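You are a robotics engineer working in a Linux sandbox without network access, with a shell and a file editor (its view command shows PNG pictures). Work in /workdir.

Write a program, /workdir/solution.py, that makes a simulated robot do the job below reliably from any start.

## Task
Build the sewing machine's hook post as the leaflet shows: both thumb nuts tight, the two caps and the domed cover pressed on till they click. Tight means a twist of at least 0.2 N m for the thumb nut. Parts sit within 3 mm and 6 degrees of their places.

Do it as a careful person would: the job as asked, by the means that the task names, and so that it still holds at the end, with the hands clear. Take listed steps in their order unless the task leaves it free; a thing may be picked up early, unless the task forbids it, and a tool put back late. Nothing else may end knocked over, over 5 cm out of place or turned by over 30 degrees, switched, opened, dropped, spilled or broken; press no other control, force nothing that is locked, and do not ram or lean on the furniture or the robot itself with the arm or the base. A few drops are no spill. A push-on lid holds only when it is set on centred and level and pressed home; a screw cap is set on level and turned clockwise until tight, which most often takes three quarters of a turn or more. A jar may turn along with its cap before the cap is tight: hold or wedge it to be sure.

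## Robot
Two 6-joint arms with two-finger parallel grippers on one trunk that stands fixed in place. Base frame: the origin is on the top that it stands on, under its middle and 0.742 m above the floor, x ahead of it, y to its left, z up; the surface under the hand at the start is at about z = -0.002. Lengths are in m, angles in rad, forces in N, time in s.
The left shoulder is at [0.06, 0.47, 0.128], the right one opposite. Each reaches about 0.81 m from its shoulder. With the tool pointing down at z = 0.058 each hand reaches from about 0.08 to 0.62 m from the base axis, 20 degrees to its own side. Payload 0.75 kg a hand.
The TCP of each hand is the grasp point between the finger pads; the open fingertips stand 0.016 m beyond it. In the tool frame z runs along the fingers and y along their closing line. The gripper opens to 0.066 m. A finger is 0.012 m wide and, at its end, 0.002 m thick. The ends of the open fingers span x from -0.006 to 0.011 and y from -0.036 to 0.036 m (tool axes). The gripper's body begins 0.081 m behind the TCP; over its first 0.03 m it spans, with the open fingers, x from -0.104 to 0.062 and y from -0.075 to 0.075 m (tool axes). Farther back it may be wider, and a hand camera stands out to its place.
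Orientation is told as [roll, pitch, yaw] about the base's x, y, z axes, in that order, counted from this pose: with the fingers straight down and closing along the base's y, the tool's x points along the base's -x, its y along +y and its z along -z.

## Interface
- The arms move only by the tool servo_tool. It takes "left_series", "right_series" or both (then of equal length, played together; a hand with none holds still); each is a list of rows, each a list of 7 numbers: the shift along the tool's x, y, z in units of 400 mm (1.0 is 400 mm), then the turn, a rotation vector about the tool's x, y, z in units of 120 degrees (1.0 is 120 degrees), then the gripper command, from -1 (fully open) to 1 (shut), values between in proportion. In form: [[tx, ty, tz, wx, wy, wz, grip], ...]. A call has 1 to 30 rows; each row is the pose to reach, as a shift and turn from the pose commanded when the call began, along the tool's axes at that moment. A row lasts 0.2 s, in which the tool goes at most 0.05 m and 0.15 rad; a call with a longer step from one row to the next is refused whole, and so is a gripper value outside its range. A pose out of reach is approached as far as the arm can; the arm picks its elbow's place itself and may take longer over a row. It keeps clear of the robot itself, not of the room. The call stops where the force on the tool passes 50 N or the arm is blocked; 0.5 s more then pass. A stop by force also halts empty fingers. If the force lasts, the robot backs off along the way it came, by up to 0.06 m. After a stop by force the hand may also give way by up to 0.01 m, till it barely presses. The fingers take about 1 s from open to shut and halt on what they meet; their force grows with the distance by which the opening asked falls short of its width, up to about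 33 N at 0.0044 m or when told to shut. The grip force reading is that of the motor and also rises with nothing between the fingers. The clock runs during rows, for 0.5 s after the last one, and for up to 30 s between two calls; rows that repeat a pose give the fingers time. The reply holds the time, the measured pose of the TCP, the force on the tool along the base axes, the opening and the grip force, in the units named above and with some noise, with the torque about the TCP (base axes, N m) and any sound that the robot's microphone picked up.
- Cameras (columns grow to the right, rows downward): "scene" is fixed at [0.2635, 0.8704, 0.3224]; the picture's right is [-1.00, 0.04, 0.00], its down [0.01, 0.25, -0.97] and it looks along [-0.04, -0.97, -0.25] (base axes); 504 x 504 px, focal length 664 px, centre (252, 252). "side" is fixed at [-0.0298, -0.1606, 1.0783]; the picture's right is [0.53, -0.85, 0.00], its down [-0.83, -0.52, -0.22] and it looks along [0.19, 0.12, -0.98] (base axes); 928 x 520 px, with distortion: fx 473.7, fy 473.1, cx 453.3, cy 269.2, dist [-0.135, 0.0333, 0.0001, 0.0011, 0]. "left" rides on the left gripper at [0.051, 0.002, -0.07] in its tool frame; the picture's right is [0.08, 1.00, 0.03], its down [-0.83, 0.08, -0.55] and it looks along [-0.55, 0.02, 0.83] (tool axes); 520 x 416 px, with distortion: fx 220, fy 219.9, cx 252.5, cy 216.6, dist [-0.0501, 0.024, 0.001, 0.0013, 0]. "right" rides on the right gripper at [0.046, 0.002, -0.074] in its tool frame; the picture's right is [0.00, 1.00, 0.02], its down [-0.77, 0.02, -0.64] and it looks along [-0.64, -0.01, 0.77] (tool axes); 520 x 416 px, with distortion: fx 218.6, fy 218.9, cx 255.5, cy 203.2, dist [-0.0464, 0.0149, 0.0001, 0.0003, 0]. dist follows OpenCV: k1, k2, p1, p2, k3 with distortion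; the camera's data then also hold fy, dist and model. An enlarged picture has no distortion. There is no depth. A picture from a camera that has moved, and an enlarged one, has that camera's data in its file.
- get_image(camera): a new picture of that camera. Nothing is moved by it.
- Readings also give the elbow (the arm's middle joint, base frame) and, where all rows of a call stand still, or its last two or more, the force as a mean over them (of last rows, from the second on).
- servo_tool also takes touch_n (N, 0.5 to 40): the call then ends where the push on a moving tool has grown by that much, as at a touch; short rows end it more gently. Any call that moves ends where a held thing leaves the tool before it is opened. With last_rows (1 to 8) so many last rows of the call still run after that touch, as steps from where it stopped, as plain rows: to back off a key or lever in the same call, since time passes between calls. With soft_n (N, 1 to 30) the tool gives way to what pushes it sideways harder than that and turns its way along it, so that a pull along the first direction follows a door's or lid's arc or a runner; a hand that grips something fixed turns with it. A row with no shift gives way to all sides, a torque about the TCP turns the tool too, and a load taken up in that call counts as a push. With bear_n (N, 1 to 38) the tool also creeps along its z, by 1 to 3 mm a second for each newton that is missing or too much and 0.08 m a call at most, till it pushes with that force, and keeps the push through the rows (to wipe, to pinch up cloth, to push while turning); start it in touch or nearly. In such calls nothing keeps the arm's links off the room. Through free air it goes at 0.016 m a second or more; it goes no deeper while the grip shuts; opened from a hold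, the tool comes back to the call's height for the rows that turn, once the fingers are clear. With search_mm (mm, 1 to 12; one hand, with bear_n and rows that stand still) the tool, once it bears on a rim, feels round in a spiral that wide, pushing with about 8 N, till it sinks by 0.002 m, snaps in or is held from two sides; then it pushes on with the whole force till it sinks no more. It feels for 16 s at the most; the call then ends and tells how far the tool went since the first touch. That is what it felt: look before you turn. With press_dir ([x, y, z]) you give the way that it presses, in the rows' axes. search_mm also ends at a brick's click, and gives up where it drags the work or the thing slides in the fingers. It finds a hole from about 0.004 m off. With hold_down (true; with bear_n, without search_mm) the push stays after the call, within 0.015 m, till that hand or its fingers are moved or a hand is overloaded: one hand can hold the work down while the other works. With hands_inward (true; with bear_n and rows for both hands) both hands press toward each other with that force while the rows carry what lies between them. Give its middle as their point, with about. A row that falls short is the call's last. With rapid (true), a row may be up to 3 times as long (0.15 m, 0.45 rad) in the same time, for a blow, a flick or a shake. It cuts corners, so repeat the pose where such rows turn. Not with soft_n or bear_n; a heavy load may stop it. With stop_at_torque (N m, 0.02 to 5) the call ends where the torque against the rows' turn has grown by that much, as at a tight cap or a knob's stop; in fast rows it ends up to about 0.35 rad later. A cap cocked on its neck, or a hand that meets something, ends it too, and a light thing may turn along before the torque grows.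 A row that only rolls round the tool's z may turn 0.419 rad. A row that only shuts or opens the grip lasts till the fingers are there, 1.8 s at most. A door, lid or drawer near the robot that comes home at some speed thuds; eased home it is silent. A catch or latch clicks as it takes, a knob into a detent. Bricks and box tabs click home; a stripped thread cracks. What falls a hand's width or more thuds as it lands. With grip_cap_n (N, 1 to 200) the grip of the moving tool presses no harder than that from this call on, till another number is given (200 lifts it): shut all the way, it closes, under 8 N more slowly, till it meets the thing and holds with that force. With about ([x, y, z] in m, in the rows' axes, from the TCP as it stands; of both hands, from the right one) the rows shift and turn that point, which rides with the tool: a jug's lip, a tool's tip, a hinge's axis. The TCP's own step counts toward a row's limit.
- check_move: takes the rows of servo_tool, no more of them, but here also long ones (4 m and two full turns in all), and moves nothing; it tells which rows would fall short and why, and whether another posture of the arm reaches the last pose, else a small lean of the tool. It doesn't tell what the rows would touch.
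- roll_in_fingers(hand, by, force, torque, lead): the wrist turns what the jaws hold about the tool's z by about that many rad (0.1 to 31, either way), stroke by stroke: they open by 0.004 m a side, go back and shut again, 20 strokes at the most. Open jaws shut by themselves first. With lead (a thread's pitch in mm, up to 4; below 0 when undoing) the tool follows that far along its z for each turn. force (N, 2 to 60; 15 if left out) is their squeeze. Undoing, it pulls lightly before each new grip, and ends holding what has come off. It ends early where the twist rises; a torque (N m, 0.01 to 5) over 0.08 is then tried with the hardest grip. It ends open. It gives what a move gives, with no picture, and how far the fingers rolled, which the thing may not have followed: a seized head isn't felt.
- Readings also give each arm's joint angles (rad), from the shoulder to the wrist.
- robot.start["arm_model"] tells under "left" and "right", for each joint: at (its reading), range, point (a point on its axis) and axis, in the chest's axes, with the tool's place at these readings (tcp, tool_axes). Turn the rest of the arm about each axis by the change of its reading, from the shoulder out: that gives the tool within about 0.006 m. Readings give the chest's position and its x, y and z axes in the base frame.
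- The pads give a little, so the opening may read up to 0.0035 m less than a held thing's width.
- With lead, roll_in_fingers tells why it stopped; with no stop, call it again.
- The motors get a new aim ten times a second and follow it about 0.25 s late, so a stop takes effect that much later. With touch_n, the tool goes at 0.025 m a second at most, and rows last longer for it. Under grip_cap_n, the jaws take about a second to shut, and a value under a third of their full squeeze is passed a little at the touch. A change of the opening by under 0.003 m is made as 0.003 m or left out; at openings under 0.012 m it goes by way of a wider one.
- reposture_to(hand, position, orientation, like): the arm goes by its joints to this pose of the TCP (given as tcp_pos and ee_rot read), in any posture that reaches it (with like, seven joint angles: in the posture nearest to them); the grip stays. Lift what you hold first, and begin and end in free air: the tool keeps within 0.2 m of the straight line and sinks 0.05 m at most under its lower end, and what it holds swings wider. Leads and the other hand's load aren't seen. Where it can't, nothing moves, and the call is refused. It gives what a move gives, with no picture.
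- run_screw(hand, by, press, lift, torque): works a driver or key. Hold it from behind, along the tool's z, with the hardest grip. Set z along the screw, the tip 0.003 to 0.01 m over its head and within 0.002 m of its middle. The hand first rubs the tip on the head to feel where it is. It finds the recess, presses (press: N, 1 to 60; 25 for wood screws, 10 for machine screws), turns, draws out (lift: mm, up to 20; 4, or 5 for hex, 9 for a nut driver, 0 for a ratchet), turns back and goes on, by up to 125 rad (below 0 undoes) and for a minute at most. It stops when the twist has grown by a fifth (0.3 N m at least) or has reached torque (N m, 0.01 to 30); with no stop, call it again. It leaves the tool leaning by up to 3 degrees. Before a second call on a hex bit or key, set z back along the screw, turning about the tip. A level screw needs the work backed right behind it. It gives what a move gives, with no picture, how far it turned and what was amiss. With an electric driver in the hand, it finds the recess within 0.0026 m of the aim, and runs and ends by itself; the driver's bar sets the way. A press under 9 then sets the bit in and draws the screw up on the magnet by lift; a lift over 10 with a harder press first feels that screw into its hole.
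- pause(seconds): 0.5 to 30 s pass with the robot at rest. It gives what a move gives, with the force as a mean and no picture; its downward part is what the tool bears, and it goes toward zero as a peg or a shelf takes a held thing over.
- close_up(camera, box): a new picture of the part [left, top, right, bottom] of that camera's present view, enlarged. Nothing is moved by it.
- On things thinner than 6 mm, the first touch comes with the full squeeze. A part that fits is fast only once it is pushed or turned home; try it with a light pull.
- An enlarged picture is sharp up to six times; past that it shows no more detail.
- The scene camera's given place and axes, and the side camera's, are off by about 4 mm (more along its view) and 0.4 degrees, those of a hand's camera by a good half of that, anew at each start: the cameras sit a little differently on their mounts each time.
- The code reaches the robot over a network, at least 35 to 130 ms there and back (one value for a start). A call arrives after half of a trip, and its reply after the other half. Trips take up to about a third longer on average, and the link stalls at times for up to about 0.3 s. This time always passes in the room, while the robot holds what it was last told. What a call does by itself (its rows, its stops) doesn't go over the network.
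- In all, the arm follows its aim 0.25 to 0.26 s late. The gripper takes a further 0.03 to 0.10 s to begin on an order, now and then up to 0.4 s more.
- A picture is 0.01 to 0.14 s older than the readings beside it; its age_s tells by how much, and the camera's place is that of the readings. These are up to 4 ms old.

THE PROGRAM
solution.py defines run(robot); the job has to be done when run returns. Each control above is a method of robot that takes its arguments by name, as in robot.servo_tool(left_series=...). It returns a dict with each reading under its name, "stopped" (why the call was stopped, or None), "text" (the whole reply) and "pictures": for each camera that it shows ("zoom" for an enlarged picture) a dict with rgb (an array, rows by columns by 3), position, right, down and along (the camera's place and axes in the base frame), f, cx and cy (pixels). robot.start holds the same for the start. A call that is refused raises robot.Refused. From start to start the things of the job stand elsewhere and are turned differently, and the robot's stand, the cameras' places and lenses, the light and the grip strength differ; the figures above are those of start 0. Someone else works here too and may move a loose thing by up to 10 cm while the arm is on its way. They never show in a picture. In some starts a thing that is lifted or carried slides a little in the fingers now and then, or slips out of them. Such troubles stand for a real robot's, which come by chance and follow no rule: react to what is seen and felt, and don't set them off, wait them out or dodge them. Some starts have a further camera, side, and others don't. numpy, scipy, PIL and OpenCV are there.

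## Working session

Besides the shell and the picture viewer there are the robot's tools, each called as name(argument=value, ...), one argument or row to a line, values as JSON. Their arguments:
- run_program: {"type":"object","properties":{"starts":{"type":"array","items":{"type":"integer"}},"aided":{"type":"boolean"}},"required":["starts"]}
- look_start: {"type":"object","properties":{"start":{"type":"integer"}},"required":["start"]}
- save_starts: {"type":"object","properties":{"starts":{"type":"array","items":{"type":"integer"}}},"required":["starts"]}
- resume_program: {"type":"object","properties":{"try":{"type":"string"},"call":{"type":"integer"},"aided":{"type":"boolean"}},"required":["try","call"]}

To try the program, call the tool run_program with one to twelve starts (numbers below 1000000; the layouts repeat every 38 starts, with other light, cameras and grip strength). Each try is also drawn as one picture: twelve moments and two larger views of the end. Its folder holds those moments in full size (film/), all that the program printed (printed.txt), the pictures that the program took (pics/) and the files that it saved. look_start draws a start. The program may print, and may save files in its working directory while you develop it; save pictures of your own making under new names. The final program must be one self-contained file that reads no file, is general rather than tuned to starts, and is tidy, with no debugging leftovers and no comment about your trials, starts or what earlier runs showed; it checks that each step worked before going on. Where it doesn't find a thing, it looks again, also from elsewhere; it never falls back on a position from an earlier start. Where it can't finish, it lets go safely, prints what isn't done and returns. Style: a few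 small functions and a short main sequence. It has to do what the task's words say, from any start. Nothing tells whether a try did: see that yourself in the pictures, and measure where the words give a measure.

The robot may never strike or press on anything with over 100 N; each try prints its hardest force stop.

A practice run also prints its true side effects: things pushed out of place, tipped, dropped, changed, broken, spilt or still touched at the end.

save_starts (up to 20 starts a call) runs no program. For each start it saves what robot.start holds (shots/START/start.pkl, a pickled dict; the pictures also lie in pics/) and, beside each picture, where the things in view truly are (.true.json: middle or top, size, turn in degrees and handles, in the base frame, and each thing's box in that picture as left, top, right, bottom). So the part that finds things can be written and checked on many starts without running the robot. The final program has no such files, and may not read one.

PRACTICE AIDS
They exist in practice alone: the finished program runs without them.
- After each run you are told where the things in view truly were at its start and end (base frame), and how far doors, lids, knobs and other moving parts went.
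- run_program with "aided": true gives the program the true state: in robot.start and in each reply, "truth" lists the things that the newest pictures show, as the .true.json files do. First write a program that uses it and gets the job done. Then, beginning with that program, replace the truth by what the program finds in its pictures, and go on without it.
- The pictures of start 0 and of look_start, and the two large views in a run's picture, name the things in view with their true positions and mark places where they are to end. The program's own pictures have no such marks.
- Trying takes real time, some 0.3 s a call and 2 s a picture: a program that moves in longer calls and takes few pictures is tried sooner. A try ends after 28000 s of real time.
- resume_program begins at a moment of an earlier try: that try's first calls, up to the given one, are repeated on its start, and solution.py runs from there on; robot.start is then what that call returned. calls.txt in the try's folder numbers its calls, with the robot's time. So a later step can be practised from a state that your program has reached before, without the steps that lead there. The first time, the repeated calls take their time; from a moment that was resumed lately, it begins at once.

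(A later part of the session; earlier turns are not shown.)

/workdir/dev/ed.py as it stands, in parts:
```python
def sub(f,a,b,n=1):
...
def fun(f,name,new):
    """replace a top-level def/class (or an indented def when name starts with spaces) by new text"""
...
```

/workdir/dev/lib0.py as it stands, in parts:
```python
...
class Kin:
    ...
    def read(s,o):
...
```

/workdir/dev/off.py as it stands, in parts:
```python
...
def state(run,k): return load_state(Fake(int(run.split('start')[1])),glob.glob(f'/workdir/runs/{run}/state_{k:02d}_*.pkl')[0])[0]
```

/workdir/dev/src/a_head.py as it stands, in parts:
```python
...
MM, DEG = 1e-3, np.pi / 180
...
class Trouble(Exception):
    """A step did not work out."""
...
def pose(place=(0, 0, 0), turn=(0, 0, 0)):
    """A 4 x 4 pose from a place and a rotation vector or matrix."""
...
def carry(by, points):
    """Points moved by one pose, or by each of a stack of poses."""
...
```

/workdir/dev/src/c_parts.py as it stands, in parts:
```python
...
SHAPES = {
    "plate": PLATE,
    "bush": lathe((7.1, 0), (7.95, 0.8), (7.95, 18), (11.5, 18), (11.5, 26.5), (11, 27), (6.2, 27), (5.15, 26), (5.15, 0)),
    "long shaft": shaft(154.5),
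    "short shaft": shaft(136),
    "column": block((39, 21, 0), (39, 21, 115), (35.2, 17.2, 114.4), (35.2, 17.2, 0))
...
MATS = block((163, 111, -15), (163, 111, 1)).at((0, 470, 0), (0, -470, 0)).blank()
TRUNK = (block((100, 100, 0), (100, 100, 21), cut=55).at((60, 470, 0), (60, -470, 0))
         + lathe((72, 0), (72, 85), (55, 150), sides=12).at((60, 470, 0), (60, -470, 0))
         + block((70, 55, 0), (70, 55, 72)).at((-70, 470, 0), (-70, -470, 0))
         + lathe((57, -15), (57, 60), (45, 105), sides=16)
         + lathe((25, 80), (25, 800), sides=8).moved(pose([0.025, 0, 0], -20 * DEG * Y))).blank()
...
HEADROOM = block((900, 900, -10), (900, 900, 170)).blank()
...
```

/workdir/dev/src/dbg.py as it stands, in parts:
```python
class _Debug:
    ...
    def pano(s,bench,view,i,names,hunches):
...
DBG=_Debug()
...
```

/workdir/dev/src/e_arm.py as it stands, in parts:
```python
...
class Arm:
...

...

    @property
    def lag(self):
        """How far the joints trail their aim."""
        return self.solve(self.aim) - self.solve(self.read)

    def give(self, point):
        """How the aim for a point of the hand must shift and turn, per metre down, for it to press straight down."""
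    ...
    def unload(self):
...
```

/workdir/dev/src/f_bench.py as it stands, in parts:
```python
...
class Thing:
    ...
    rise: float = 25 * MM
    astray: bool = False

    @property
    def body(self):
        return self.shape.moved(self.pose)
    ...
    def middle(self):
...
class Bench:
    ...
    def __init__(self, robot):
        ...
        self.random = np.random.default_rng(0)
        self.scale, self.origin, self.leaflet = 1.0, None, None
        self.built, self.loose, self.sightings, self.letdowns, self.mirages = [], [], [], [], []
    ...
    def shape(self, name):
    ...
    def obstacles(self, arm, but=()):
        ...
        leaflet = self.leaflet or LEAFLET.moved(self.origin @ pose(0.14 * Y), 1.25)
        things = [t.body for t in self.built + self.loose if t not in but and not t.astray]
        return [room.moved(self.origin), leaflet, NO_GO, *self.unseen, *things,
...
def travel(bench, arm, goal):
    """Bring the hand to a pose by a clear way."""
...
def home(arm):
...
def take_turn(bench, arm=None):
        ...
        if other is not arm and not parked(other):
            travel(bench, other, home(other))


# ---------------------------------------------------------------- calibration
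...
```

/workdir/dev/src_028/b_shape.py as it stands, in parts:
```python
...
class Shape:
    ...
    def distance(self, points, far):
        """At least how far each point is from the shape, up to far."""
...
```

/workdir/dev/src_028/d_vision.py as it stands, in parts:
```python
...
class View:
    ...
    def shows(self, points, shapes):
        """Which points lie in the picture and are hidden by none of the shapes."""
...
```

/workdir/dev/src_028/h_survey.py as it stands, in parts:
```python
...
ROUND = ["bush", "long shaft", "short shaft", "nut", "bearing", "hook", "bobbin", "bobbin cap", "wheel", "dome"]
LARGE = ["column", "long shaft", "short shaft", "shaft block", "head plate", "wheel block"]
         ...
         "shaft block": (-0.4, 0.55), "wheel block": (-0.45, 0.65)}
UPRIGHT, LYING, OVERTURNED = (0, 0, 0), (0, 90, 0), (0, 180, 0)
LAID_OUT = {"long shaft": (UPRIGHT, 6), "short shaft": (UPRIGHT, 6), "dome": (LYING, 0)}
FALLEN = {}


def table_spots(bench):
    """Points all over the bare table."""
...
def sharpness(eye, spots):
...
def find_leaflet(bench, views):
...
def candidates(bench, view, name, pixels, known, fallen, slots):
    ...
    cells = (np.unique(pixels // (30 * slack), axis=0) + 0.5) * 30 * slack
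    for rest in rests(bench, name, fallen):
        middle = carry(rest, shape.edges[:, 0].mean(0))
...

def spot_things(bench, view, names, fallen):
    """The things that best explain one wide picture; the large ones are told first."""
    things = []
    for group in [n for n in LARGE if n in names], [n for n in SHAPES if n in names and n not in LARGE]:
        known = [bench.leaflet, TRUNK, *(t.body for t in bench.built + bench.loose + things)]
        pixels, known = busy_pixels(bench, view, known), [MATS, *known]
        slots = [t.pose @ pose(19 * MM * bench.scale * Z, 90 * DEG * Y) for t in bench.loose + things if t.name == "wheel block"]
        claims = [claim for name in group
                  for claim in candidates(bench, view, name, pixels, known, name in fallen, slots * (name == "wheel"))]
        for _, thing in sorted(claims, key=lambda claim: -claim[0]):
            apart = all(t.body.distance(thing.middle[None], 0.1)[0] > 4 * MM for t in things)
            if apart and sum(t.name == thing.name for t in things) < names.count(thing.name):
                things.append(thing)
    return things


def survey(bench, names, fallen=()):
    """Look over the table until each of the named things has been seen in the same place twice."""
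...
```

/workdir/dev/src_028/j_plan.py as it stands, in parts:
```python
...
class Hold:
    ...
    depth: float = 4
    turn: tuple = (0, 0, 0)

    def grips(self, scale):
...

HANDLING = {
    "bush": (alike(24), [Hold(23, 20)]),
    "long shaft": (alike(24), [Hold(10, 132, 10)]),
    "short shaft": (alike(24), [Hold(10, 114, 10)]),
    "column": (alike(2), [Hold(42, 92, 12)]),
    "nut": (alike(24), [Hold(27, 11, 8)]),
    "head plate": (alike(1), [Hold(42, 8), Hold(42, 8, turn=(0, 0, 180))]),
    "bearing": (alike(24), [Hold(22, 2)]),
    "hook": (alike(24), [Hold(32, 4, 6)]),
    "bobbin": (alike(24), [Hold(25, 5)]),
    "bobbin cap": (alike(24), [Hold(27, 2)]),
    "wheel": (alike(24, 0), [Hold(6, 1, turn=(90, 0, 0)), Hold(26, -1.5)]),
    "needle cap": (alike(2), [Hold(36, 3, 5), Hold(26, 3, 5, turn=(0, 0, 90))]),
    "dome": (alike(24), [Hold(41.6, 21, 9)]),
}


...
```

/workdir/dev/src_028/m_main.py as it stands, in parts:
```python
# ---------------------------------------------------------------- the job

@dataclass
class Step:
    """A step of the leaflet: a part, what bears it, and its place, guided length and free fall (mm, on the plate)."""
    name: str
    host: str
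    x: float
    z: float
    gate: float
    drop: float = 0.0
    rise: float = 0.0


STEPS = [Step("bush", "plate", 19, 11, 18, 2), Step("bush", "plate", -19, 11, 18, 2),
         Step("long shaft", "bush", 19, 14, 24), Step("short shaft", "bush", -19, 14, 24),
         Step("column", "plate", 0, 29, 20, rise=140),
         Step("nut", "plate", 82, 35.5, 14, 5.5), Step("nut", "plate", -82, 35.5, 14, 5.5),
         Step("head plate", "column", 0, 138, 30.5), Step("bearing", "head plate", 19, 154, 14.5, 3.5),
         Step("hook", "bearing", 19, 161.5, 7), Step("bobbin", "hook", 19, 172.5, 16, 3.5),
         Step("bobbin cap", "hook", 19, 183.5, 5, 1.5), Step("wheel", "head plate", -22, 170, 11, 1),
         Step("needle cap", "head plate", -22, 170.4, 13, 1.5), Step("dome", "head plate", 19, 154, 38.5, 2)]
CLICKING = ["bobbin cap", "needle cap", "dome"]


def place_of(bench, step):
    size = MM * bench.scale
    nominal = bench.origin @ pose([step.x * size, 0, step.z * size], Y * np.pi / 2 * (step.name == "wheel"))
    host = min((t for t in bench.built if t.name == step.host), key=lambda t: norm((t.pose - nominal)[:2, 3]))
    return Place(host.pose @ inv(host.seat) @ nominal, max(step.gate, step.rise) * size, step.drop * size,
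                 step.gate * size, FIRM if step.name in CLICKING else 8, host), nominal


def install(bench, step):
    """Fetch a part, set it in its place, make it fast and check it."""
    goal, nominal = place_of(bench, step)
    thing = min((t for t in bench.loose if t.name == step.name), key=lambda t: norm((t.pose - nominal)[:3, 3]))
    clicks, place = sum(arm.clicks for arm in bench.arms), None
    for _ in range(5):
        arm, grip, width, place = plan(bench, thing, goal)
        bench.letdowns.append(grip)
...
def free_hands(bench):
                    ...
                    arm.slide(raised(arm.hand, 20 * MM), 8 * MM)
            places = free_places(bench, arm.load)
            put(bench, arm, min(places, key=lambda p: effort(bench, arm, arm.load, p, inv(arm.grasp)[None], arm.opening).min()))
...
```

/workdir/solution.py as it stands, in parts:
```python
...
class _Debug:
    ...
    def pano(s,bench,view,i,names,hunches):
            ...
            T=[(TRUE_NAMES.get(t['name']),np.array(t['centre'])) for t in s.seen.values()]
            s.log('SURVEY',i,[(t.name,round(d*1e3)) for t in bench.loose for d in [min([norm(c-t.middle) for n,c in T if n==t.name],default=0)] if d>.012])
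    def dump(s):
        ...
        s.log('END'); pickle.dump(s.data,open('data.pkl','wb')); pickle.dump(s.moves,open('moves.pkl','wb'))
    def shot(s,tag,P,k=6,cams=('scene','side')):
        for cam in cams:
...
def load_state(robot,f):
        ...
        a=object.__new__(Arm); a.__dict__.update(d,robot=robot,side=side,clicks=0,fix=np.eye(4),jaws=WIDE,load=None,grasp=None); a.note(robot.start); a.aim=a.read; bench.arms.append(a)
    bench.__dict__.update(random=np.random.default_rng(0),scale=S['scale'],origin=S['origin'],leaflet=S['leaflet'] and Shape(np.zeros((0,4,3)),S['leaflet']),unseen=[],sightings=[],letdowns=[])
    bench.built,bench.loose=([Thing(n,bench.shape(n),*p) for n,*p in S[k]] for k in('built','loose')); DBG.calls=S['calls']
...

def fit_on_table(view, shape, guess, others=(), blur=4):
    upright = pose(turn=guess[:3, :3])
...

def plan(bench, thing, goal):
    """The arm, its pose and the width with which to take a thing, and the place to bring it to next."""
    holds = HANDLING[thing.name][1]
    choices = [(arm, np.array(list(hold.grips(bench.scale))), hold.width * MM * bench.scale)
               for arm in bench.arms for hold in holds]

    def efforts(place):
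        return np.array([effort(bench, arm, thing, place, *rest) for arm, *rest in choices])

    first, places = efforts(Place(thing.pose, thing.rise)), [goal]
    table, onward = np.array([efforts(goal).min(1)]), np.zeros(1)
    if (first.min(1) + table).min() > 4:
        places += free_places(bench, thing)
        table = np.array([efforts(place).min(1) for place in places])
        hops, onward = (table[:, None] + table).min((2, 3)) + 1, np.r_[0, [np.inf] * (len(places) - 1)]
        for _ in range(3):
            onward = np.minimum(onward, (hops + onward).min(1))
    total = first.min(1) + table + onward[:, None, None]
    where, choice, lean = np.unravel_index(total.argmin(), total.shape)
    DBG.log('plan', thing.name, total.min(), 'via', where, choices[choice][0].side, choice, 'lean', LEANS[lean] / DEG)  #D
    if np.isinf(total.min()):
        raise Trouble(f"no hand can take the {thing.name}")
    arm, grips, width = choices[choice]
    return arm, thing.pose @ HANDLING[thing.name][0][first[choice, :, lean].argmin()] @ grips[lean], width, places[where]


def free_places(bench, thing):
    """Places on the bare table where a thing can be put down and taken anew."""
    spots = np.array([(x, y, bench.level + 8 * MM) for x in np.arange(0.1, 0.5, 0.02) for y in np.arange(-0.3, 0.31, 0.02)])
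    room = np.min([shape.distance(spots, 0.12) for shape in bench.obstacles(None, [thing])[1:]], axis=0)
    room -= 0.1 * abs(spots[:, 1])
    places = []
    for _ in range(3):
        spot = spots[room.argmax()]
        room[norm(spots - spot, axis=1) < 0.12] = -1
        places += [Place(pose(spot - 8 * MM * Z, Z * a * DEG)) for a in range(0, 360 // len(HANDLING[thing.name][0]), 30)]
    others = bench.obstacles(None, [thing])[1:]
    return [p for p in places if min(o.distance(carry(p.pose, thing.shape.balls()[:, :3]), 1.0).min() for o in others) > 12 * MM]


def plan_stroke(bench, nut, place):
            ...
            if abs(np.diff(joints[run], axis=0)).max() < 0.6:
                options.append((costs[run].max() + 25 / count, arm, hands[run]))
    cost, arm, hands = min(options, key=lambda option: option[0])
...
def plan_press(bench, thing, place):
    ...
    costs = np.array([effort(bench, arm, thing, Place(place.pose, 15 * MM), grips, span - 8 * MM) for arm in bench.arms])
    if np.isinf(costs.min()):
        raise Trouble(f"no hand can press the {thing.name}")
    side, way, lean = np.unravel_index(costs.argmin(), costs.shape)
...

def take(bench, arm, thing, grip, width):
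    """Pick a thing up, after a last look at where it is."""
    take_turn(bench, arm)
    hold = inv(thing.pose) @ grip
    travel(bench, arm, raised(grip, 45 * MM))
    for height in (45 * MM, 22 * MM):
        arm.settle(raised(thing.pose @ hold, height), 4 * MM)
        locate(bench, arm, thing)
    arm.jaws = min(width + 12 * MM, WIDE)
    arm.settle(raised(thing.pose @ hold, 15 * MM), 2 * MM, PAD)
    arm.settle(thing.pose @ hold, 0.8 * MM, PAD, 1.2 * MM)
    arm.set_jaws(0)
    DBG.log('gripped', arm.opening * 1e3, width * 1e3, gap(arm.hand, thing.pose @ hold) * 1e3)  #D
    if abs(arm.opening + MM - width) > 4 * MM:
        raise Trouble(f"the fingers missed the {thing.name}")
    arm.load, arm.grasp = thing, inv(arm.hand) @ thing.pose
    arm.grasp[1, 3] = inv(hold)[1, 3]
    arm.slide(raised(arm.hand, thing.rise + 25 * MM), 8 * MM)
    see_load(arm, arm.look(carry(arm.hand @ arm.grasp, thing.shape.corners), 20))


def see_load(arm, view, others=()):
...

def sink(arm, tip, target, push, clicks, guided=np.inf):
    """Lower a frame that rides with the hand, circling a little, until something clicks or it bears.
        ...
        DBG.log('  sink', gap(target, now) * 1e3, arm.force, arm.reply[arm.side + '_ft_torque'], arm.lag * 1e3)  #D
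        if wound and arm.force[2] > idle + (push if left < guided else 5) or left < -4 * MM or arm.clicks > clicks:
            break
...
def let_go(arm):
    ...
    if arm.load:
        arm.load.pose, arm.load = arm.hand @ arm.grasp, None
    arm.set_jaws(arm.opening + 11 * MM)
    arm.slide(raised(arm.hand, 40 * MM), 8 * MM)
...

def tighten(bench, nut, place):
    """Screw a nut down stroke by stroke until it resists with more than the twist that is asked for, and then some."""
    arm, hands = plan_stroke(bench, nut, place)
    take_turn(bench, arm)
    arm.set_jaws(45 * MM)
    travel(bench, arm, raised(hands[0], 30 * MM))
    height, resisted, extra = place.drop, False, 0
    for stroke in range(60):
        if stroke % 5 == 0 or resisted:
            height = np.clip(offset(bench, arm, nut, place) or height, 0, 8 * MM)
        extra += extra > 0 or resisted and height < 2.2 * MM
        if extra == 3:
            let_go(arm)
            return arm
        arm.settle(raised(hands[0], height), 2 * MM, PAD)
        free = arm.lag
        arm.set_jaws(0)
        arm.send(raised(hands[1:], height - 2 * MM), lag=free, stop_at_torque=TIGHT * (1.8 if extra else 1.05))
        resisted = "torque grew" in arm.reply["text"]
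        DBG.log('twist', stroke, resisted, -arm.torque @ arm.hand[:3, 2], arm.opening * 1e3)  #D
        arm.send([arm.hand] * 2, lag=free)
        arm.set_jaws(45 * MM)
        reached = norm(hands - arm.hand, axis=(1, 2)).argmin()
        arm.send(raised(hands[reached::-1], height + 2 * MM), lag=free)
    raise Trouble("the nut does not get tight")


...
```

```bash
cd /workdir && python3 - <<'E'
exec(open('dev/ed.py').read())
# ---- bench
sub('f_bench','''    astray: bool = False
''','''    astray: bool = False
    handled: bool = False
    stuck: bool = False
''')
sub('f_bench','''    @property
    def clicked(self):''','''    @property
    def known(self):
        return [t for t in self.built + self.loose if not t.astray]

    @property
    def clicked(self):''')
sub('f_bench','things = [t.body for t in self.built + self.loose if t not in but and not t.astray]','things = [t.body for t in self.known if t not in but]')
sub('f_bench','self.scale, self.origin, self.leaflet = 1.0, None, None','self.scale, self.origin, self.leaflet, self.active = 1.0, None, None, None')
sub('f_bench','''            travel(bench, other, home(other))
''','''            travel(bench, other, home(other))
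    bench.active = arm
''')
# ---- survey
sub('h_survey','''UPRIGHT, LYING, OVERTURNED = (0, 0, 0), (0, 90, 0), (0, 180, 0)
LAID_OUT = {"long shaft": (UPRIGHT, 6), "short shaft": (UPRIGHT, 6), "dome": (LYING, 0)}
FALLEN = {}
''','''UPRIGHT, LYING, ON_SIDE, OVERTURNED = (0, 0, 0), (0, 90, 0), (90, 0, 0), (0, 180, 0)
IN_BLOCK = {"long shaft": (UPRIGHT, 6), "short shaft": (UPRIGHT, 6)}
RESTS = {"bush": [UPRIGHT, (0, 78.4, 0), OVERTURNED], "long shaft": [(0, 94.1, 0)], "short shaft": [(0, 94.8, 0)],
         "column": [UPRIGHT, ON_SIDE], "nut": [UPRIGHT, LYING, OVERTURNED], "head plate": [UPRIGHT, ON_SIDE, (-90, 0, 0)],
         "bearing": [UPRIGHT, LYING], "hook": [UPRIGHT, LYING], "bobbin": [UPRIGHT, LYING], "bobbin cap": [UPRIGHT, LYING],
         "wheel": [UPRIGHT, LYING], "needle cap": [UPRIGHT, LYING, ON_SIDE], "dome": [LYING, UPRIGHT, OVERTURNED]}
''')
fun('h_survey','rests','''
def rests(bench, name, tilt, lift=0, count=None):
    """Poses of a thing on the table, with its middle over the base frame's origin, turned every way."""
    rest = pose(turn=np.array(tilt) * DEG)
    corners = carry(rest, bench.shape(name).corners)
    low, high = corners.min(0), corners.max(0)
    rest[:3, 3] = *-(low + high)[:2] / 2, bench.level + lift * MM * bench.scale - low[2]
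    count = 1 if name in ROUND and abs(rest[2, 2]) > 0.99 else count or int(12 + 260 * (high - low)[:2].max())
    return [pose(turn=Z * 2 * np.pi * k / count) @ rest for k in range(count)]


def likely_rests(bench, name, fallen):
    """How a thing is laid out and, if it may have fallen, how else it can lie."""
    ways = [IN_BLOCK[name]] if name in IN_BLOCK else []
    ways += [(tilt, 0) for tilt in RESTS.get(name, [UPRIGHT])]
    return [rest for way in (ways if fallen else ways[:1]) for rest in rests(bench, name, *way)]
''')
sub('h_survey','for rest in rests(bench, name, fallen):','for rest in likely_rests(bench, name, fallen):')
fun('h_survey','spot_things','''
def spot_things(bench, view, names, fallen):
    """The things that best explain one wide picture; the large ones are told first."""
    things = []
    for group in [n for n in LARGE if n in names], [n for n in SHAPES if n in names and n not in LARGE]:
        known = [bench.leaflet, TRUNK, *(t.body for t in bench.known + things)]
        pixels, known = busy_pixels(bench, view, known), [MATS, *known]
        slots = [t.pose @ pose(19 * MM * bench.scale * Z, 90 * DEG * Y) for t in bench.known + things if t.name == "wheel block"]
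        claims = [claim for name in group
                  for claim in candidates(bench, view, name, pixels, known, name in fallen, slots * (name == "wheel"))]
        for _, thing in sorted(claims, key=lambda claim: -claim[0]):
            apart = all(t.body.distance(thing.middle[None], 0.1)[0] > 3 * MM for t in bench.known + things if "block" not in t.name)
            wanted = sum(t.name == thing.name for t in things) < names.count(thing.name)
            if apart and wanted and sum(map(thing.matches, bench.mirages)) < 2:
                things.append(thing)
    return things
''')
fun('h_survey','survey','''
def survey(bench):
    """Look over the table until each thing that is astray has been seen in the same place twice."""
    def around(things, width):
        return sum(np.exp(-(norm(spots[:, :2] - t.middle[:2], axis=1) / width) ** 2) for t in things)

    spots, views, hunches = table_spots(bench), [], []
    looks, bench.unseen = np.zeros(len(spots)), [HEADROOM]
    while missing := [t for t in bench.loose if t.astray]:
        names = [t.name for t in missing]
        if len(views) == 24:
            raise Trouble("not found: " + ", ".join(names))
        likely = around(missing, 0.39 if len(missing) > 3 else 0.22) / len(missing) + 0.01
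        hints = around([t for t in hunches if t.name.split()[0] in " ".join(names)], 0.045)
        view = overview(bench, spots, likely * 0.2 ** looks + 10 * hints * 0.3 ** looks, views)
        views.append(view)
        bench.leaflet = bench.leaflet if len(bench.built) > 1 else find_leaflet(bench, views)
        for thing in spot_things(bench, view, names, [t.name for t in missing if t.handled or len(views) > 7]):
            if any(map(thing.matches, hunches)):
                found = next(t for t in missing if t.astray and t.name == thing.name)
                found.pose, found.rise, found.astray, found.stuck = thing.pose, thing.rise, False, False
            hunches.append(thing)
        looks += view.shows(spots, [bench.leaflet, TRUNK, *(t.body for t in bench.built)]) * sharpness(view.eye, spots)
        DBG.pano(bench, view, len(views), [t.name for t in bench.loose if t.astray], hunches)  #D
    bench.unseen = []
''')
E
grep -n "leaflet" dev/src/*.py | grep -v dbg
```

```text
dev/src/f_bench.py:35:        self.scale, self.origin, self.leaflet, self.active = 1.0, None, None, None
dev/src/f_bench.py:56:        leaflet = self.leaflet or LEAFLET.moved(self.origin @ pose(0.14 * Y), 1.25)
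dev/src/f_bench.py:58:        return [room.moved(self.origin), leaflet, NO_GO, *self.unseen, *things,
dev/src/h_survey.py:51:def find_leaflet(bench, views):
dev/src/h_survey.py:52:    """The leaflet's bulk: its front and sides are the outermost long edges behind the plate."""
dev/src/h_survey.py:140:        known = [bench.leaflet, TRUNK, *(t.body for t in bench.known + things)]
dev/src/h_survey.py:168:        bench.leaflet = bench.leaflet if len(bench.built) > 1 else find_leaflet(bench, views)
dev/src/h_survey.py:174:        looks += view.shows(spots, [bench.leaflet, TRUNK, *(t.body for t in bench.built)]) * sharpness(view.eye, spots)
```

```bash
cd /workdir && python3 - <<'E'
exec(open('dev/ed.py').read())
sub('h_survey','''    looks, bench.unseen = np.zeros(len(spots)), [HEADROOM]
''','''    looks, first, bench.unseen = np.zeros(len(spots)), bench.leaflet is None, [HEADROOM]
''')
sub('h_survey','bench.leaflet = bench.leaflet if len(bench.built) > 1 else find_leaflet(bench, views)','bench.leaflet = find_leaflet(bench, views) if first else bench.leaflet')
sub('h_survey','if len(views) == 24:','if len(views) == 30:')
sub('h_survey','''hunches)  #D
    bench.unseen = []
''','''hunches)  #D
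        if len(views) == 14 and any(t.astray for t in missing):  # one thing may have been taken for another
            hunches, looks = [replace(t) for t in bench.known], 0 * looks
            for thing in bench.loose:
                thing.astray |= thing.name not in LARGE
    bench.unseen = []
''')
# ---- plan
sub('j_plan','''    turn: tuple = (0, 0, 0)
''','''    turn: tuple = UPRIGHT
    awkward: float = 0
''')
s=open('dev/src/j_plan.py').read()
a=s.index('HANDLING = {'); b=s.index('}\n',a)+2
s=s[:a]+'''HANDLING = {
    "bush": (alike(24), [Hold(23, 20), Hold(16, -12, 4, OVERTURNED, 1)]),
    "long shaft": (alike(24), [Hold(10, 132, 10), Hold(10, 80, 3, awkward=2)]),
    "short shaft": (alike(24), [Hold(10, 114, 10), Hold(10, 70, 3, awkward=2)]),
    "column": (alike(2), [Hold(42, 92, 12), Hold(42, 40, 12, awkward=9)]),
    "nut": (alike(24), [Hold(27, 11, 8), Hold(18, -10, 4, OVERTURNED, 1)]),
    "head plate": (alike(1), [Hold(42, 8), Hold(42, 8, turn=(0, 0, 180))]),
    "bearing": (alike(24), [Hold(22, 2)]),
    "hook": (alike(24), [Hold(32, 4, 6)]),
    "bobbin": (alike(24), [Hold(25, 5)]),
    "bobbin cap": (alike(24), [Hold(27, 2)]),
    "wheel": (alike(24, 0), [Hold(6, 1, turn=ON_SIDE), Hold(26, -1.5, awkward=2)]),
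    "needle cap": (alike(2), [Hold(36, 3, 5), Hold(26, 3, 5, turn=(0, 0, 90))]),
    "dome": (alike(24), [Hold(41.6, 21, 9), Hold(41.6, -25, 9, OVERTURNED, 1)]),
}
'''+s[b:]
open('dev/src/j_plan.py','w').write(s)
E
```

```text
(no output)
```

```bash
cd /workdir && python3 - <<'E'
exec(open('dev/ed.py').read())
sub('j_plan',', Hold(42, 40, 12, awkward=9)','')
fun('j_plan','plan','''
def plan(bench, thing, goal):
    """The arm, its pose and the width with which to take a thing, and the place to bring it to next."""
    ways, holds = HANDLING[thing.name]
    choices = [(arm, np.array(list(hold.grips(bench.scale))), hold.width * MM * bench.scale)
               for arm in bench.arms for hold in holds]

    def efforts(place):
        return np.array([effort(bench, arm, thing, place, *rest) for arm, *rest in choices])

    first = efforts(Place(thing.pose, thing.rise)) + [[[hold.awkward]] for hold in holds * 2]
    places, table, onward = [goal], np.array([efforts(goal).min(1)]), np.zeros(1)
    if (first.min(1) + table).min() > 4:
        places += free_places(bench, thing)
        table = np.array([efforts(place).min(1) + (place.host is None) * (1 - abs(place.pose[2, 2])) for place in places])
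        hops, onward = (table[:, None] + table).min((2, 3)) + 1, np.r_[0, [np.inf] * (len(places) - 1)]
        for _ in range(3):
            onward = np.minimum(onward, (hops + onward).min(1))
    total = first.min(1) + table + onward[:, None, None]
    where, choice, lean = np.unravel_index(total.argmin(), total.shape)
    DBG.log('plan', thing.name, total.min(), 'via', where, choices[choice][0].side, choice, 'lean', LEANS[lean] / DEG)  #D
    if np.isinf(total.min()):
        raise Trouble(f"no hand can take the {thing.name}")
    arm, grips, width = choices[choice]
    return arm, thing.pose @ ways[first[choice, :, lean].argmin()] @ grips[lean], width, places[where]
''')
fun('j_plan','free_places','''
def free_places(bench, thing):
    """Places on the bare table where a thing can be put down and taken anew."""
    others, poses = bench.obstacles(None, [thing])[1:], []
    spots = np.array([(x, y, bench.level + 8 * MM) for x in np.arange(0.1, 0.5, 0.02) for y in np.arange(-0.3, 0.31, 0.02)])
    room = np.min([shape.distance(spots, 0.12) for shape in others], axis=0) - 0.1 * abs(spots[:, 1])
    for _ in range(3):
        spot = spots[room.argmax()]
        room[norm(spots - spot, axis=1) < 0.12] = -1
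        poses += [pose(spot * [1, 1, 0]) @ rest for tilt in RESTS[thing.name] for rest in rests(bench, thing.name, tilt, count=10)]
    outline = thing.shape.balls()[:, :3]
    return [Place(p) for p in poses if min(other.distance(carry(p, outline), 1.0).min() for other in others) > 12 * MM]
''')
sub('j_plan','costs[run].max() + 25 / count','costs[run].max() + 40 / count')
sub('j_plan','''    if np.isinf(costs.min()):
        raise Trouble(f"no hand can press''','''    costs += abs(LEANS[3:10])
    if np.isinf(costs.min()):
        raise Trouble(f"no hand can press''')
# ---- vision helper
fun('h_survey','fit_on_table','''
def fit_on_table(view, shape, guess, others=(), blur=4, doubt=spread([5, 5, 2], [0.5, 0.5, 5])):
    """A fit whose doubt is told along the base frame's axes."""
    upright = pose(turn=guess[:3, :3])
    match = fit([view], shape.moved(upright), pose(guess[:3, 3]), doubt, others, blur)
    match.pose = match.pose @ upright
    return match
''')
# ---- work
fun('k_work','locate','''
def locate(bench, arm, thing, least):
    """Measure a loose thing's pose from close by; it may lean on something."""
    others = [MATS, *(t.body for t in bench.known if t is not thing)]
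    view = arm.look(thing.body.corners, 25)
    reach = 14 * MM * view.f / norm(view.eye - thing.middle)
    guesses = [nudge(thing.pose, np.r_[0, 0, 0, Z * a * DEG]) for a in (0, -5, 5)]
    guesses = [thing.pose] + [guess for _, guess in sweep(view, thing.shape, guesses, reach, 4, others, keep=2)]
    match = max((fit_on_table(view, thing.shape, guess, others, 6) for guess in guesses), key=lambda m: m.quality)
    if thing.handled:
        leaning = fit_on_table(view, thing.shape, match.pose, others, 10, spread(5, 6))
        match = leaning if leaning.quality > match.quality + 0.05 else match
    DBG.log('pre', thing.name, match.quality, gap(match.pose, thing.pose) * 1e3); DBG.pic('pre', view, [thing.shape.moved(match.pose)], others); DBG.keep('pre', view, name=thing.name, pose=match.pose, scale=bench.scale)  #D
    if match.quality < least:
        bench.mirages.append(replace(thing))
        raise Lost(thing, "is not where it was")
    thing.pose = match.pose if thing.name not in ROUND else nudge(thing.pose, np.r_[
        (match.pose - thing.pose)[:3, 3], swing(thing.pose[:3, 2], match.pose[:3, 2])])
''')
fun('k_work','take','''
def take(bench, arm, thing, grip, width):
    """Pick a thing up, after a last look at where it is."""
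    take_turn(bench, arm)
    hold = inv(thing.pose) @ grip
    travel(bench, arm, raised(grip, 45 * MM))
    for height, least in (45 * MM, 0.4), (22 * MM, 0.45):
        arm.settle(raised(thing.pose @ hold, height), 4 * MM)
        locate(bench, arm, thing, least)
    arm.jaws, thing.handled = min(width + 12 * MM, WIDE), True
    arm.settle(raised(thing.pose @ hold, 15 * MM), 2 * MM, PAD)
    arm.settle(thing.pose @ hold, 0.8 * MM, PAD, 1.2 * MM)
    arm.set_jaws(0)
    DBG.log('gripped', arm.opening * 1e3, width * 1e3, gap(arm.hand, thing.pose @ hold) * 1e3)  #D
    if abs(arm.opening + MM - width) > 4 * MM:
        raise Trouble(f"the fingers missed the {thing.name}")
    arm.load, arm.grasp, arm.held_width = thing, inv(arm.hand) @ thing.pose, arm.opening
    arm.grasp[1, 3] = inv(hold)[1, 3]
    arm.slide(raised(arm.hand, thing.rise + 25 * MM), 8 * MM)
    see_load(arm, arm.look(carry(arm.hand @ arm.grasp, thing.shape.corners), 20))
''')
sub('k_work','def sink(arm, tip, target, push, clicks, guided=np.inf):','def sink(arm, tip, target, push, guided=np.inf):')
sub('k_work','or arm.clicks > clicks:','or arm.clicked:')
fun('k_work','put','''
def insert(bench, arm, place, host, seat):
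    """Let the load down into its seat on the host, trying around the seat's middle if it catches."""
    body = arm.load.shape.moved(host.pose @ seat)

    def hover(height, slack, aside=np.eye(4)):
        arm.settle(raised(aside @ host.pose @ seat @ inv(arm.grasp), height), slack, arm.grasp[:3, 3])

    align(bench, arm, body, host)
    hover(place.rise + 10 * MM, 2 * MM)
    for attempt in range(7):
        hover(place.gate + 8 * MM, 2 * MM)
        align(bench, arm, body, host)
        aside = pose(turns(Z, 2.4 * attempt) @ X * 1.2 * MM * (attempt > 1))
        hover(place.gate + 3 * MM, 0.6 * MM, aside)
        sink(arm, arm.grasp, aside @ host.pose @ seat, min(place.push + 3 * attempt, FIRM), place.gate - 2.5 * MM)
        align(bench, arm, body, host)
        left = (arm.hand @ arm.grasp - place.pose)[2, 3]
        DBG.log('left', left * 1e3)  #D
        if arm.clicked or left < place.drop + (1.8 + 0.3 * attempt) * MM:
            return
        DBG.shot('stuck', place.pose[:3, 3])  #D
    raise Trouble(f"the {arm.load.name} does not go in")


def put(bench, arm, place):
    """Bring the load over its place, let it down into it and let go."""
    thing, host, grip = arm.load, place.host or bench.built[0], inv(arm.grasp)
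    ways = np.min([effort(bench, arm, thing, replace(place, drop=place.drop + extra * MM), grip[None], arm.opening) + extra / 2
                   for extra in (0, 2, 6)], axis=0)
    if np.isinf(ways.min()):
        raise Trouble(f"the {thing.name} sits badly in the fingers")
    seat = inv(host.pose) @ place.pose @ HANDLING[thing.name][0][ways.argmin()]
    travel(bench, arm, raised(host.pose @ seat @ grip, place.rise + HOVER))
    try:
        insert(bench, arm, place, host, seat)
    except Lost:  # it may well have dropped into its place; the next look tells
        thing.pose, thing.astray = host.pose @ seat, False
        DBG.log('pick', 'LOST OVER PLACE')  #D
    thing.rise = place.rise
    let_go(arm)
''')
sub('k_work','''        arm.load.pose, arm.load = arm.hand @ arm.grasp, None
''','''        arm.unload()
''')
fun('k_work','offset','''
def offset(bench, thing, place):
    """How far a part that was put in its place stands above it; None if it does not show there."""
    highest = np.clip((thing.pose - place.pose)[2, 3], 0, place.gate)
    view, work = align(bench, bench.active, thing.shape.moved(raised(place.pose, highest / 2)), place.host)
    guesses = [thing.pose] + [raised(place.pose, height) for height in np.arange(0, highest + MM, 3 * MM)]
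    match = max((fit_on_table(view, thing.shape, guess, [work], 10, spread([0.4, 0.4, 3], 1.5)) for guess in guesses),
                key=lambda m: m.quality)
    miss = gap(match.pose, place.pose)
    DBG.log('CHECK', thing.name, match.quality, match.length, miss[:3] * 1e3, swing(match.pose[:3, 2], place.pose[:3, 2]) / DEG); DBG.pic('check', view, [thing.shape.moved(match.pose), work])  #D
    if match.quality < 0.38 or norm(miss[:2]) > 4 * MM or miss[2] < -4 * MM:
        return None
    thing.pose = match.pose
    return miss[2]
''')
fun('k_work','inspect','''
def is_down(bench, thing, place, allowed=2.5 * MM):
    """Whether a part stands no higher than allowed in its place, seen from other sides if there is doubt."""
    heights = []
    for _ in range(4):
        if (height := offset(bench, thing, place)) is not None:
            heights.append(height)
            if not allowed < height < allowed + 3 * MM:
                break
        hands = vantages(bench, bench.active, [thing.middle] * 300, 0.15, 0.22, 10 * DEG)
        for hand in hands[hands[:, 2, 2] > -0.85][:1]:
            travel(bench, bench.active, hand)
    if not heights:
        raise Lost(thing, "is not in its place")
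    return min(heights) < allowed
''')
fun('k_work','press','''
def press(bench, thing, place, aside):
    """Press on a part with the fingertips, so far aside of its middle."""
    arm, hand, tip = plan_press(bench, thing, place)
    hand = hand @ pose(aside * X)
    take_turn(bench, arm)
    travel(bench, arm, raised(hand, 35 * MM))
    height = max(offset(bench, thing, place) or (thing.pose - place.pose)[2, 3], 0)
    arm.set_jaws(PRESS_SPAN * bench.scale)
    arm.settle(raised(hand, height + 8 * MM), 2 * MM, tip)
    align(bench, arm, thing.body, place.host)
    arm.settle(raised(hand, height + 4 * MM), 0.8 * MM, tip)
    sink(arm, pose(tip), hand @ pose(tip), FIRM + 8)
    DBG.log('pressed', arm.clicked, arm.opening * 1e3)  #D
    arm.slide(raised(arm.hand, 30 * MM), 8 * MM)
    arm.set_jaws(WIDE)


def press_home(bench, thing, place):
    """Press a cap until it clicks, or a part that sits tight until it is seen to be down."""
    for aside in np.array([0, 0, 1.5, -1.5, 3, -3]) * MM:
        press(bench, thing, place, aside)
        if bench.clicked or thing.stuck and is_down(bench, thing, place):
            return
    raise Trouble(f"the {thing.name} does not go home")
''')
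fun('k_work','tighten','''
def tighten(bench, nut, place):
    """Screw a nut down stroke by stroke until it resists with more than the twist that is asked for, and then some."""
    arm, hands = plan_stroke(bench, nut, place)
    take_turn(bench, arm)
    arm.set_jaws(45 * MM)
    travel(bench, arm, raised(hands[0], 30 * MM))
    height, stops = place.drop, 0
    for stroke in range(90):
        if stroke % 5 == 0 or stops:
            height = np.clip(offset(bench, nut, place) or height, 0, 8 * MM)
        last = stops >= 2 and height < 3 * MM
        arm.settle(raised(hands[0], height), 2 * MM, PAD)
        free = arm.lag
        arm.set_jaws(0)
        arm.send(raised(hands[1:], height - 2 * MM), lag=free, stop_at_torque=TIGHT * (1.8 if last else 1.05))
        stops = (stops + 1) * ("torque grew" in arm.reply["text"])
        DBG.log('twist', stroke, stops, -arm.torque @ arm.hand[:3, 2], arm.opening * 1e3)  #D
        arm.send([arm.hand] * 2, lag=free)
        if last:
            return let_go(arm)
        arm.set_jaws(45 * MM)
        reached = norm(hands - arm.hand, axis=(1, 2)).argmin()
        arm.send(raised(hands[reached::-1], height + 2 * MM), lag=free)
    raise Trouble("the nut does not get tight")
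''')
open('dev/m_main.py','w').write('''# ---------------------------------------------------------------- the job

@dataclass
class Step:
    """A step of the leaflet: a part, what bears it, its place on the plate (mm), and how it goes in."""
    name: str
    host: str
    x: float
    z: float
    gate: float
    drop: float = 0
    rise: float = 0
    push: float = 8
    fasten: object = None

    def seat(self, bench):
        return bench.origin @ pose(np.array([self.x, 0, self.z]) * MM * bench.scale, Y * np.pi / 2 * (self.name == "wheel"))

    def place(self, bench):
        size, seat = MM * bench.scale, self.seat(bench)
        host = nearest(bench.built, self.host, seat)
        return Place(host.pose @ inv(host.seat) @ seat, max(self.gate, self.rise) * size, self.drop * size,
                     self.gate * size, self.push, host)


STEPS = [
    Step("bush", "plate", 19, 11, gate=18, drop=2),
    Step("bush", "plate", -19, 11, gate=18, drop=2),
    Step("long shaft", "bush", 19, 14, gate=24),
    Step("short shaft", "bush", -19, 14, gate=24),
    Step("column", "plate", 0, 29, gate=20, rise=140),
    Step("nut", "plate", 82, 35.5, gate=14, drop=6.5, fasten=tighten),
    Step("nut", "plate", -82, 35.5, gate=14, drop=6.5, fasten=tighten),
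    Step("head plate", "column", 0, 138, gate=30.5),
    Step("bearing", "head plate", 19, 154, gate=16, drop=14, push=12, fasten=press_home),
    Step("hook", "bearing", 19, 161.5, gate=7),
    Step("bobbin", "hook", 19, 172.5, gate=16, drop=3.5),
    Step("bobbin cap", "hook", 19, 183.5, gate=5, drop=1.5, push=14, fasten=press_home),
    Step("wheel", "head plate", -22, 170, gate=11, drop=4),
    Step("needle cap", "head plate", -22, 170.4, gate=13, drop=1.5, push=FIRM, fasten=press_home),
    Step("dome", "head plate", 19, 154, gate=38.5, drop=2, push=FIRM, fasten=press_home),
]


def nearest(things, name, seat):
    return min((t for t in things if t.name == name), key=lambda t: norm((t.pose - seat)[:3, 3]))


def fetch(bench, thing, goal):
    """Bring a thing into its place, by way of the table if no one grip will do."""
    for _ in range(5):
        arm, grip, width, place = plan(bench, thing, goal)
        bench.letdowns.append(grip)
        take(bench, arm, thing, grip, width)
        put(bench, arm, place)
        bench.letdowns.pop()
        if place is goal:
            return
    raise Trouble(f"the {thing.name} cannot be brought to its place")


def install(bench, step):
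    """Set a part in its place, check it and make it fast."""
    thing, place = nearest(bench.loose, step.name, step.seat(bench)), step.place(bench)
    if not (thing.stuck or bench.clicked):
        fetch(bench, thing, place)
        place = step.place(bench)
        if not (bench.clicked or is_down(bench, thing, place, 2.5 * MM + (place.drop + MM if step.fasten else 0))):
            raise Trouble(f"the {step.name} is not seated")
        thing.stuck = step.name in ("nut", "bearing")
    if step.fasten and not bench.clicked:
        step.fasten(bench, thing, place)
    thing.pose, thing.seat = step.place(bench).pose, step.seat(bench)
    bench.loose.remove(thing)
    bench.built.append(thing)


def put_aside(bench, arm):
    """Draw what the hand holds straight up out of the work, and put it down on the table."""
    obstacles, load = bench.obstacles(arm, [arm.load]), arm.load.shape.moved(arm.grasp)
    for _ in range(9):
        if clearance(arm, arm.solve(arm.hand), obstacles, arm.opening, load) < 8 * MM:
            arm.slide(raised(arm.hand, 20 * MM), 8 * MM)
    places = [replace(place, drop=3 * MM) for place in free_places(bench, arm.load)] + [Place(arm.load.pose, arm.load.rise)]
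    put(bench, arm, min(places, key=lambda p: effort(bench, arm, arm.load, p, inv(arm.grasp)[None], arm.opening).min()))


def free_hands(bench):
    for arm in bench.arms:
        try:
            if arm.load and not arm.clicked:
                put_aside(bench, arm)
        finally:
            if arm.jaws < WIDE:
                let_go(arm)


def persist(bench, step):
    """Work at a step until it is done, looking anew for a part that has gone astray."""
    for arm in bench.arms:
        arm.clicked = False
    for _ in range(6):
        try:
            free_hands(bench)
            survey(bench)
            return install(bench, step)
        except Trouble as trouble:
            print(trouble)
            DBG.log('TROUBLE', trouble, traceback.format_exc().split('\\n')[-6:-3]); DBG.shot('trouble', bench.origin[:3, 3], 1.5); DBG.where(step.name)  #D
            if bench.unseen:
                break
    raise Trouble(f"the {step.name} could not be fitted")


def prepare(bench):
    if RESUME: return  #D
    calibrate(bench)
    names = [step.name for step in STEPS] + ["shaft block", "wheel block"]
    bench.loose = [Thing(name, bench.shape(name), bench.origin, astray=True) for name in names]
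    survey(bench)


def withdraw(bench):
    """Leave the bench with both hands empty and clear."""
    for action in free_hands, take_turn:
        try:
            action(bench)
        except Trouble as trouble:
            print(trouble)


def run(robot):
    robot = DBG.wrap(robot)  #D
    bench, steps = Bench(robot), list(STEPS)
    if RESUME: bench, first = load_state(robot, RESUME); steps = steps[first:]  #D
    try:
        prepare(bench)
        while steps:
            save_state(bench, len(STEPS) - len(steps))  #D
            persist(bench, steps[0])
            steps.pop(0)
            if steps: DBG.absent(bench, steps[0])  #D
    except Trouble as trouble:
        print(f"{trouble}; not done:", ", ".join(step.name for step in steps))
    except Exception: print(traceback.format_exc()[-500:]); DBG.log(traceback.format_exc())  #D
    withdraw(bench)
    DBG.dump()  #D
''')
sub('dbg','''    def shot(s,''','''    def where(s,name):
        if s.truth:
            s.seen={}
            for cam in s.robot.start['pictures']: s.robot.get_image(camera=cam)
            s.log('WHERE',[(name,(np.array(t['centre'])*1e3).round().tolist(),t['tilt'],t['yaw']) for t in s.seen.values() if TRUE_NAMES.get(t['name'])==name])
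    def absent(s,bench,step):
        p=step.place(bench); s.log('ABSENT'); offset(bench,Thing(step.name,bench.shape(step.name),p.pose),p)
    def shot(s,''')
sub('dbg','unseen=[],','unseen=[],active=None,')
sub('dbg',"for t in bench.loose for d in","for t in bench.loose if not t.astray for d in")
s=open('dev/sk').read().replace("'SURVEY','pick'","'SURVEY','pick','WHERE','ABSENT'").replace("r[:60]}>","r[:100]}>");open('dev/sk','w').write(s)
E
python3 dev/build.py dev/m_main.py 027_start15 8 && python3 -m pyflakes solution.py 2>&1 | head
```

```text
/workdir/runs/027_start15/state_08_951.pkl
1719 lines
python3.13: No module named pyflakes
```

resume_program(
  try="027_start15",
  call=951,
  aided=true,
)

```text
start 15: the program ran to its end; ended at 1876 s after 179 calls; force stops 0; side effects: none; picture: runs/029_start15/film.png
truly, at the start (base frame, m): flanged bush middle [0.157, 0.368, 0.006], turned 32.0 degrees; short feed shaft middle [0.398, 0.437, 0.07], turned -153.0 degrees; flanged bush middle [0.31, 0.396, 0.006], turned 168.0 degrees; long hook shaft middle [0.398, 0.352, 0.08], turned -133.0 degrees; post column middle [0.089, -0.16, 0.053], turned -179.0 degrees; head plate middle [0.536, -0.248, 0.008], turned 153.0 degrees; ball bearing middle [0.335, -0.065, -0.005], turned 88.0 degrees; rotary hook middle [0.205, 0.02, 0.006], turned -45.0 degrees; green bobbin middle [0.269, 0.085, -0.002], turned 40.0 degrees; feed wheel middle [0.415, 0.212, 0.012], turned 92.0 degrees; thumb nut middle [0.101, 0.259, 0.005], turned 73.0 degrees; thumb nut middle [0.502, 0.393, 0.005], turned -69.0 degrees; bobbin cap middle [0.22, 0.171, -0.003], turned 140.0 degrees; needle plate cap middle [0.439, -0.24, -0.001], turned -32.0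 degrees; domed cover middle [0.337, -0.154, 0.014], turned 130.0 degrees; shaft block middle [0.398, 0.394, 0.008], turned -90.0 degrees
truly, at the end (base frame, m): flanged bush middle [0.332, 0.115, 0.017], turned -128.0 degrees; short feed shaft middle [0.332, 0.115, 0.078], turned 171.0 degrees; flanged bush middle [0.338, 0.075, 0.017], turned -123.0 degrees; long hook shaft middle [0.338, 0.075, 0.088], turned -168.0 degrees; post column middle [0.336, 0.096, 0.083], turned -81.0 degrees; head plate middle [0.335, 0.095, 0.153], turned -81.0 degrees; ball bearing middle [0.338, 0.075, 0.158], turned 115.0 degrees; rotary hook middle [0.338, 0.075, 0.176], turned -78.0 degrees; green bobbin middle [0.338, 0.075, 0.179], turned -12.0 degrees; feed wheel middle [0.415, 0.212, 0.012], turned 92.0 degrees; thumb nut middle [0.348, 0.009, 0.043], turned -68.0 degrees; thumb nut middle [0.322, 0.182, 0.043], turned -95.0 degrees; bobbin cap middle [0.338, 0.075, 0.19], turned 44.0 degrees; needle plate cap middle [0.439, -0.24, -0.001], turned -32.0 degrees; domed cover middle [0.337, -0.154, 0.014], turned 130.0 degrees; shaft block middle [0.396, 0.395, 0.008], turned -89.0 degrees
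no hand can take the wheel
ne 119, in where
    for cam in s.robot.start['pictures']: s.robot.get_image(camera=cam)
                                          ~~~~~~~~~~~~~~~~~^^^^^^^^^^^^
  File "solution.py", line 91, in f
    s.calls+=1; o=getattr(robot,name)(**k)
                  ~~~~~~~~~~~~~~~~~~~^^^^^
           ~~~~~~~~~~~~^^
Refused: no such camera
```

```bash
cd /workdir && dev/sk 029_start15 8 14; cat > /tmp/t.py <<'E'
exec(open('/workdir/dev/off.py').read()); exec(open('/workdir/dev/m_main.py').read())
b=state('029_start15',12); step=STEPS[12]; t=nearest(b.loose,'wheel',step.seat(b)); print(t.pose,b.level,b.scale)
for o in b.loose: print(o.name,o.middle,gap(o.pose,np.eye(4))[3:]/DEG)
print(b.leaflet.corners, b.origin)
for arm in b.arms:
  for h in HANDLING['wheel'][1]:
    g=np.array(list(h.grips(b.scale))); w=h.width*MM*b.scale
    print(arm.side,h,effort(b,arm,t,Place(t.pose),g,w).min(0),'\n',effort(b,arm,t,step.place(b),g,w).min(0))
E
python3 /tmp/t.py
```

```text
951 plan bearing 2.101 via 0 left 0 lean -15 pre0.86 pre0.86 w21.8/23.3 L(0.85 x0.3 z1.6 r12) 18.2:3 15.8:4 12.8:7 12.7:12 12.3:12 11.1:14 11.1:17 =11.2 @994
      C(0.85 11.7)
998 plan press 0.948 0 -15 tip z [np.float64(9.754911838356122), np.float64(7.425540432433434)] 7.426 C(0.86 11.7) 14.3:3 12.3:3 11.6:7 11.5:9(-2,1) 11.5:12 11.4:14 10.7:22 9.9:23 9.8:31 6.8:28(1,-2) 2.6:30(1,-2) 0.6:41 <pressed False 16.3> C(0.87 1.0) <ABSENT> C(0.18 -5.6)
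1023 plan hook 1.019 via 0 left 0 lean -15 pre0.84 pre0.86 w32.6/34.0 10.1:2 8.5:3 5.2:3 2.5:2 0.2:3 -0.4:6 -0.5:7 -0.5:15 =-0.2 @1051
      C(0.81 -0.2) <ABSENT> A(0.70 2.1,0.2,-0.1) C(0.62 -5.2)
1056 plan bobbin 1.44 via 0 left 0 lean -30 pre0.78 pre0.83 w25.3/26.5 A(0.69 2.2,0.3,-0.1) 19.7:4 17.4:3 14.3:4 11.2:3 9.1:4 5.9:3 2.7:4 1.6:5 1.5:8 1.3:12 1.3:13 A(0.75 2.0,-0.1,-0.0) =1.6 @1090
      C(0.77 -0.6) <ABSENT> C(0.25 0.6)
1095 plan bobbin cap 1.012 via 0 left 0 lean -15 pre0.93 pre0.91 w27.5/28.6 8.8:1 5.4:2 3.5:2 2.4:3 0.6:11 0.5:11 <heard : snap> -0.4:11 =-0.3 @1123
      <ABSENT> C(0.48 -0.5)
1127 plan wheel inf via 0 left 0 lean -90 !!1127 no hand can take the wheel 
[[ 1.   -0.03 -0.01  0.09]
 [ 0.03  1.    0.01  0.31]
 [ 0.01 -0.01  1.   -0.01]
 [ 0.    0.    0.    1.  ]] -0.012492932107686676 1.0607914903476334
shaft block [0.4  0.39 0.  ] [ -0.07   0.36 -89.85]
wheel block [ 0.42  0.21 -0.  ] [-0.16 -0.12 91.58]
dome [ 0.34 -0.16  0.01] [-101.14   40.74  101.89]
needle cap [ 0.44 -0.24 -0.  ] [ -0.22  -0.38 -32.36]
wheel [ 0.09  0.31 -0.01] [-0.5  -0.54  1.88]
[[ 0.49  0.33 -0.02]
 [ 0.69  0.36  0.27]
 [ 0.69  0.36 -0.01]
 [ 0.55 -0.09 -0.02]
 [ 0.75 -0.06  0.27]
 [ 0.75 -0.06 -0.01]] [[ 0.15  0.99  0.    0.34]
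 [-0.99  0.15  0.    0.09]
 [ 0.    0.    1.   -0.01]
 [ 0.    0.    0.    1.  ]]
left Hold(width=6, lowest=1, depth=4, turn=(90, 0, 0), awkward=0) [inf inf inf inf inf inf inf inf inf inf inf inf inf] 
 [0.72 0.7  0.68 0.67 0.66 0.65 0.65 0.64 0.63 0.63 0.64 0.66 0.82]
left Hold(width=26, lowest=-1.5, depth=4, turn=(0, 0, 0), awkward=2) [inf inf inf inf inf inf inf inf inf inf inf inf inf] 
 [0.71 0.75  inf  inf  inf  inf  inf 1.71 1.27 0.88 0.59 0.49 0.67]
right Hold(width=6, lowest=1, depth=4, turn=(90, 0, 0), awkward=0) [inf inf inf inf inf inf inf inf inf inf inf inf inf] 
 [3.2  3.13 3.09 3.06 3.05 3.11 3.24 2.89 2.89 2.92 2.98 3.06 3.13]
right Hold(width=26, lowest=-1.5, depth=4, turn=(0, 0, 0), awkward=2) [inf inf inf inf inf inf inf inf inf inf inf inf inf] 
 [ inf  inf  inf  inf  inf  inf  inf 2.2  1.79 2.12  inf  inf  inf]
```

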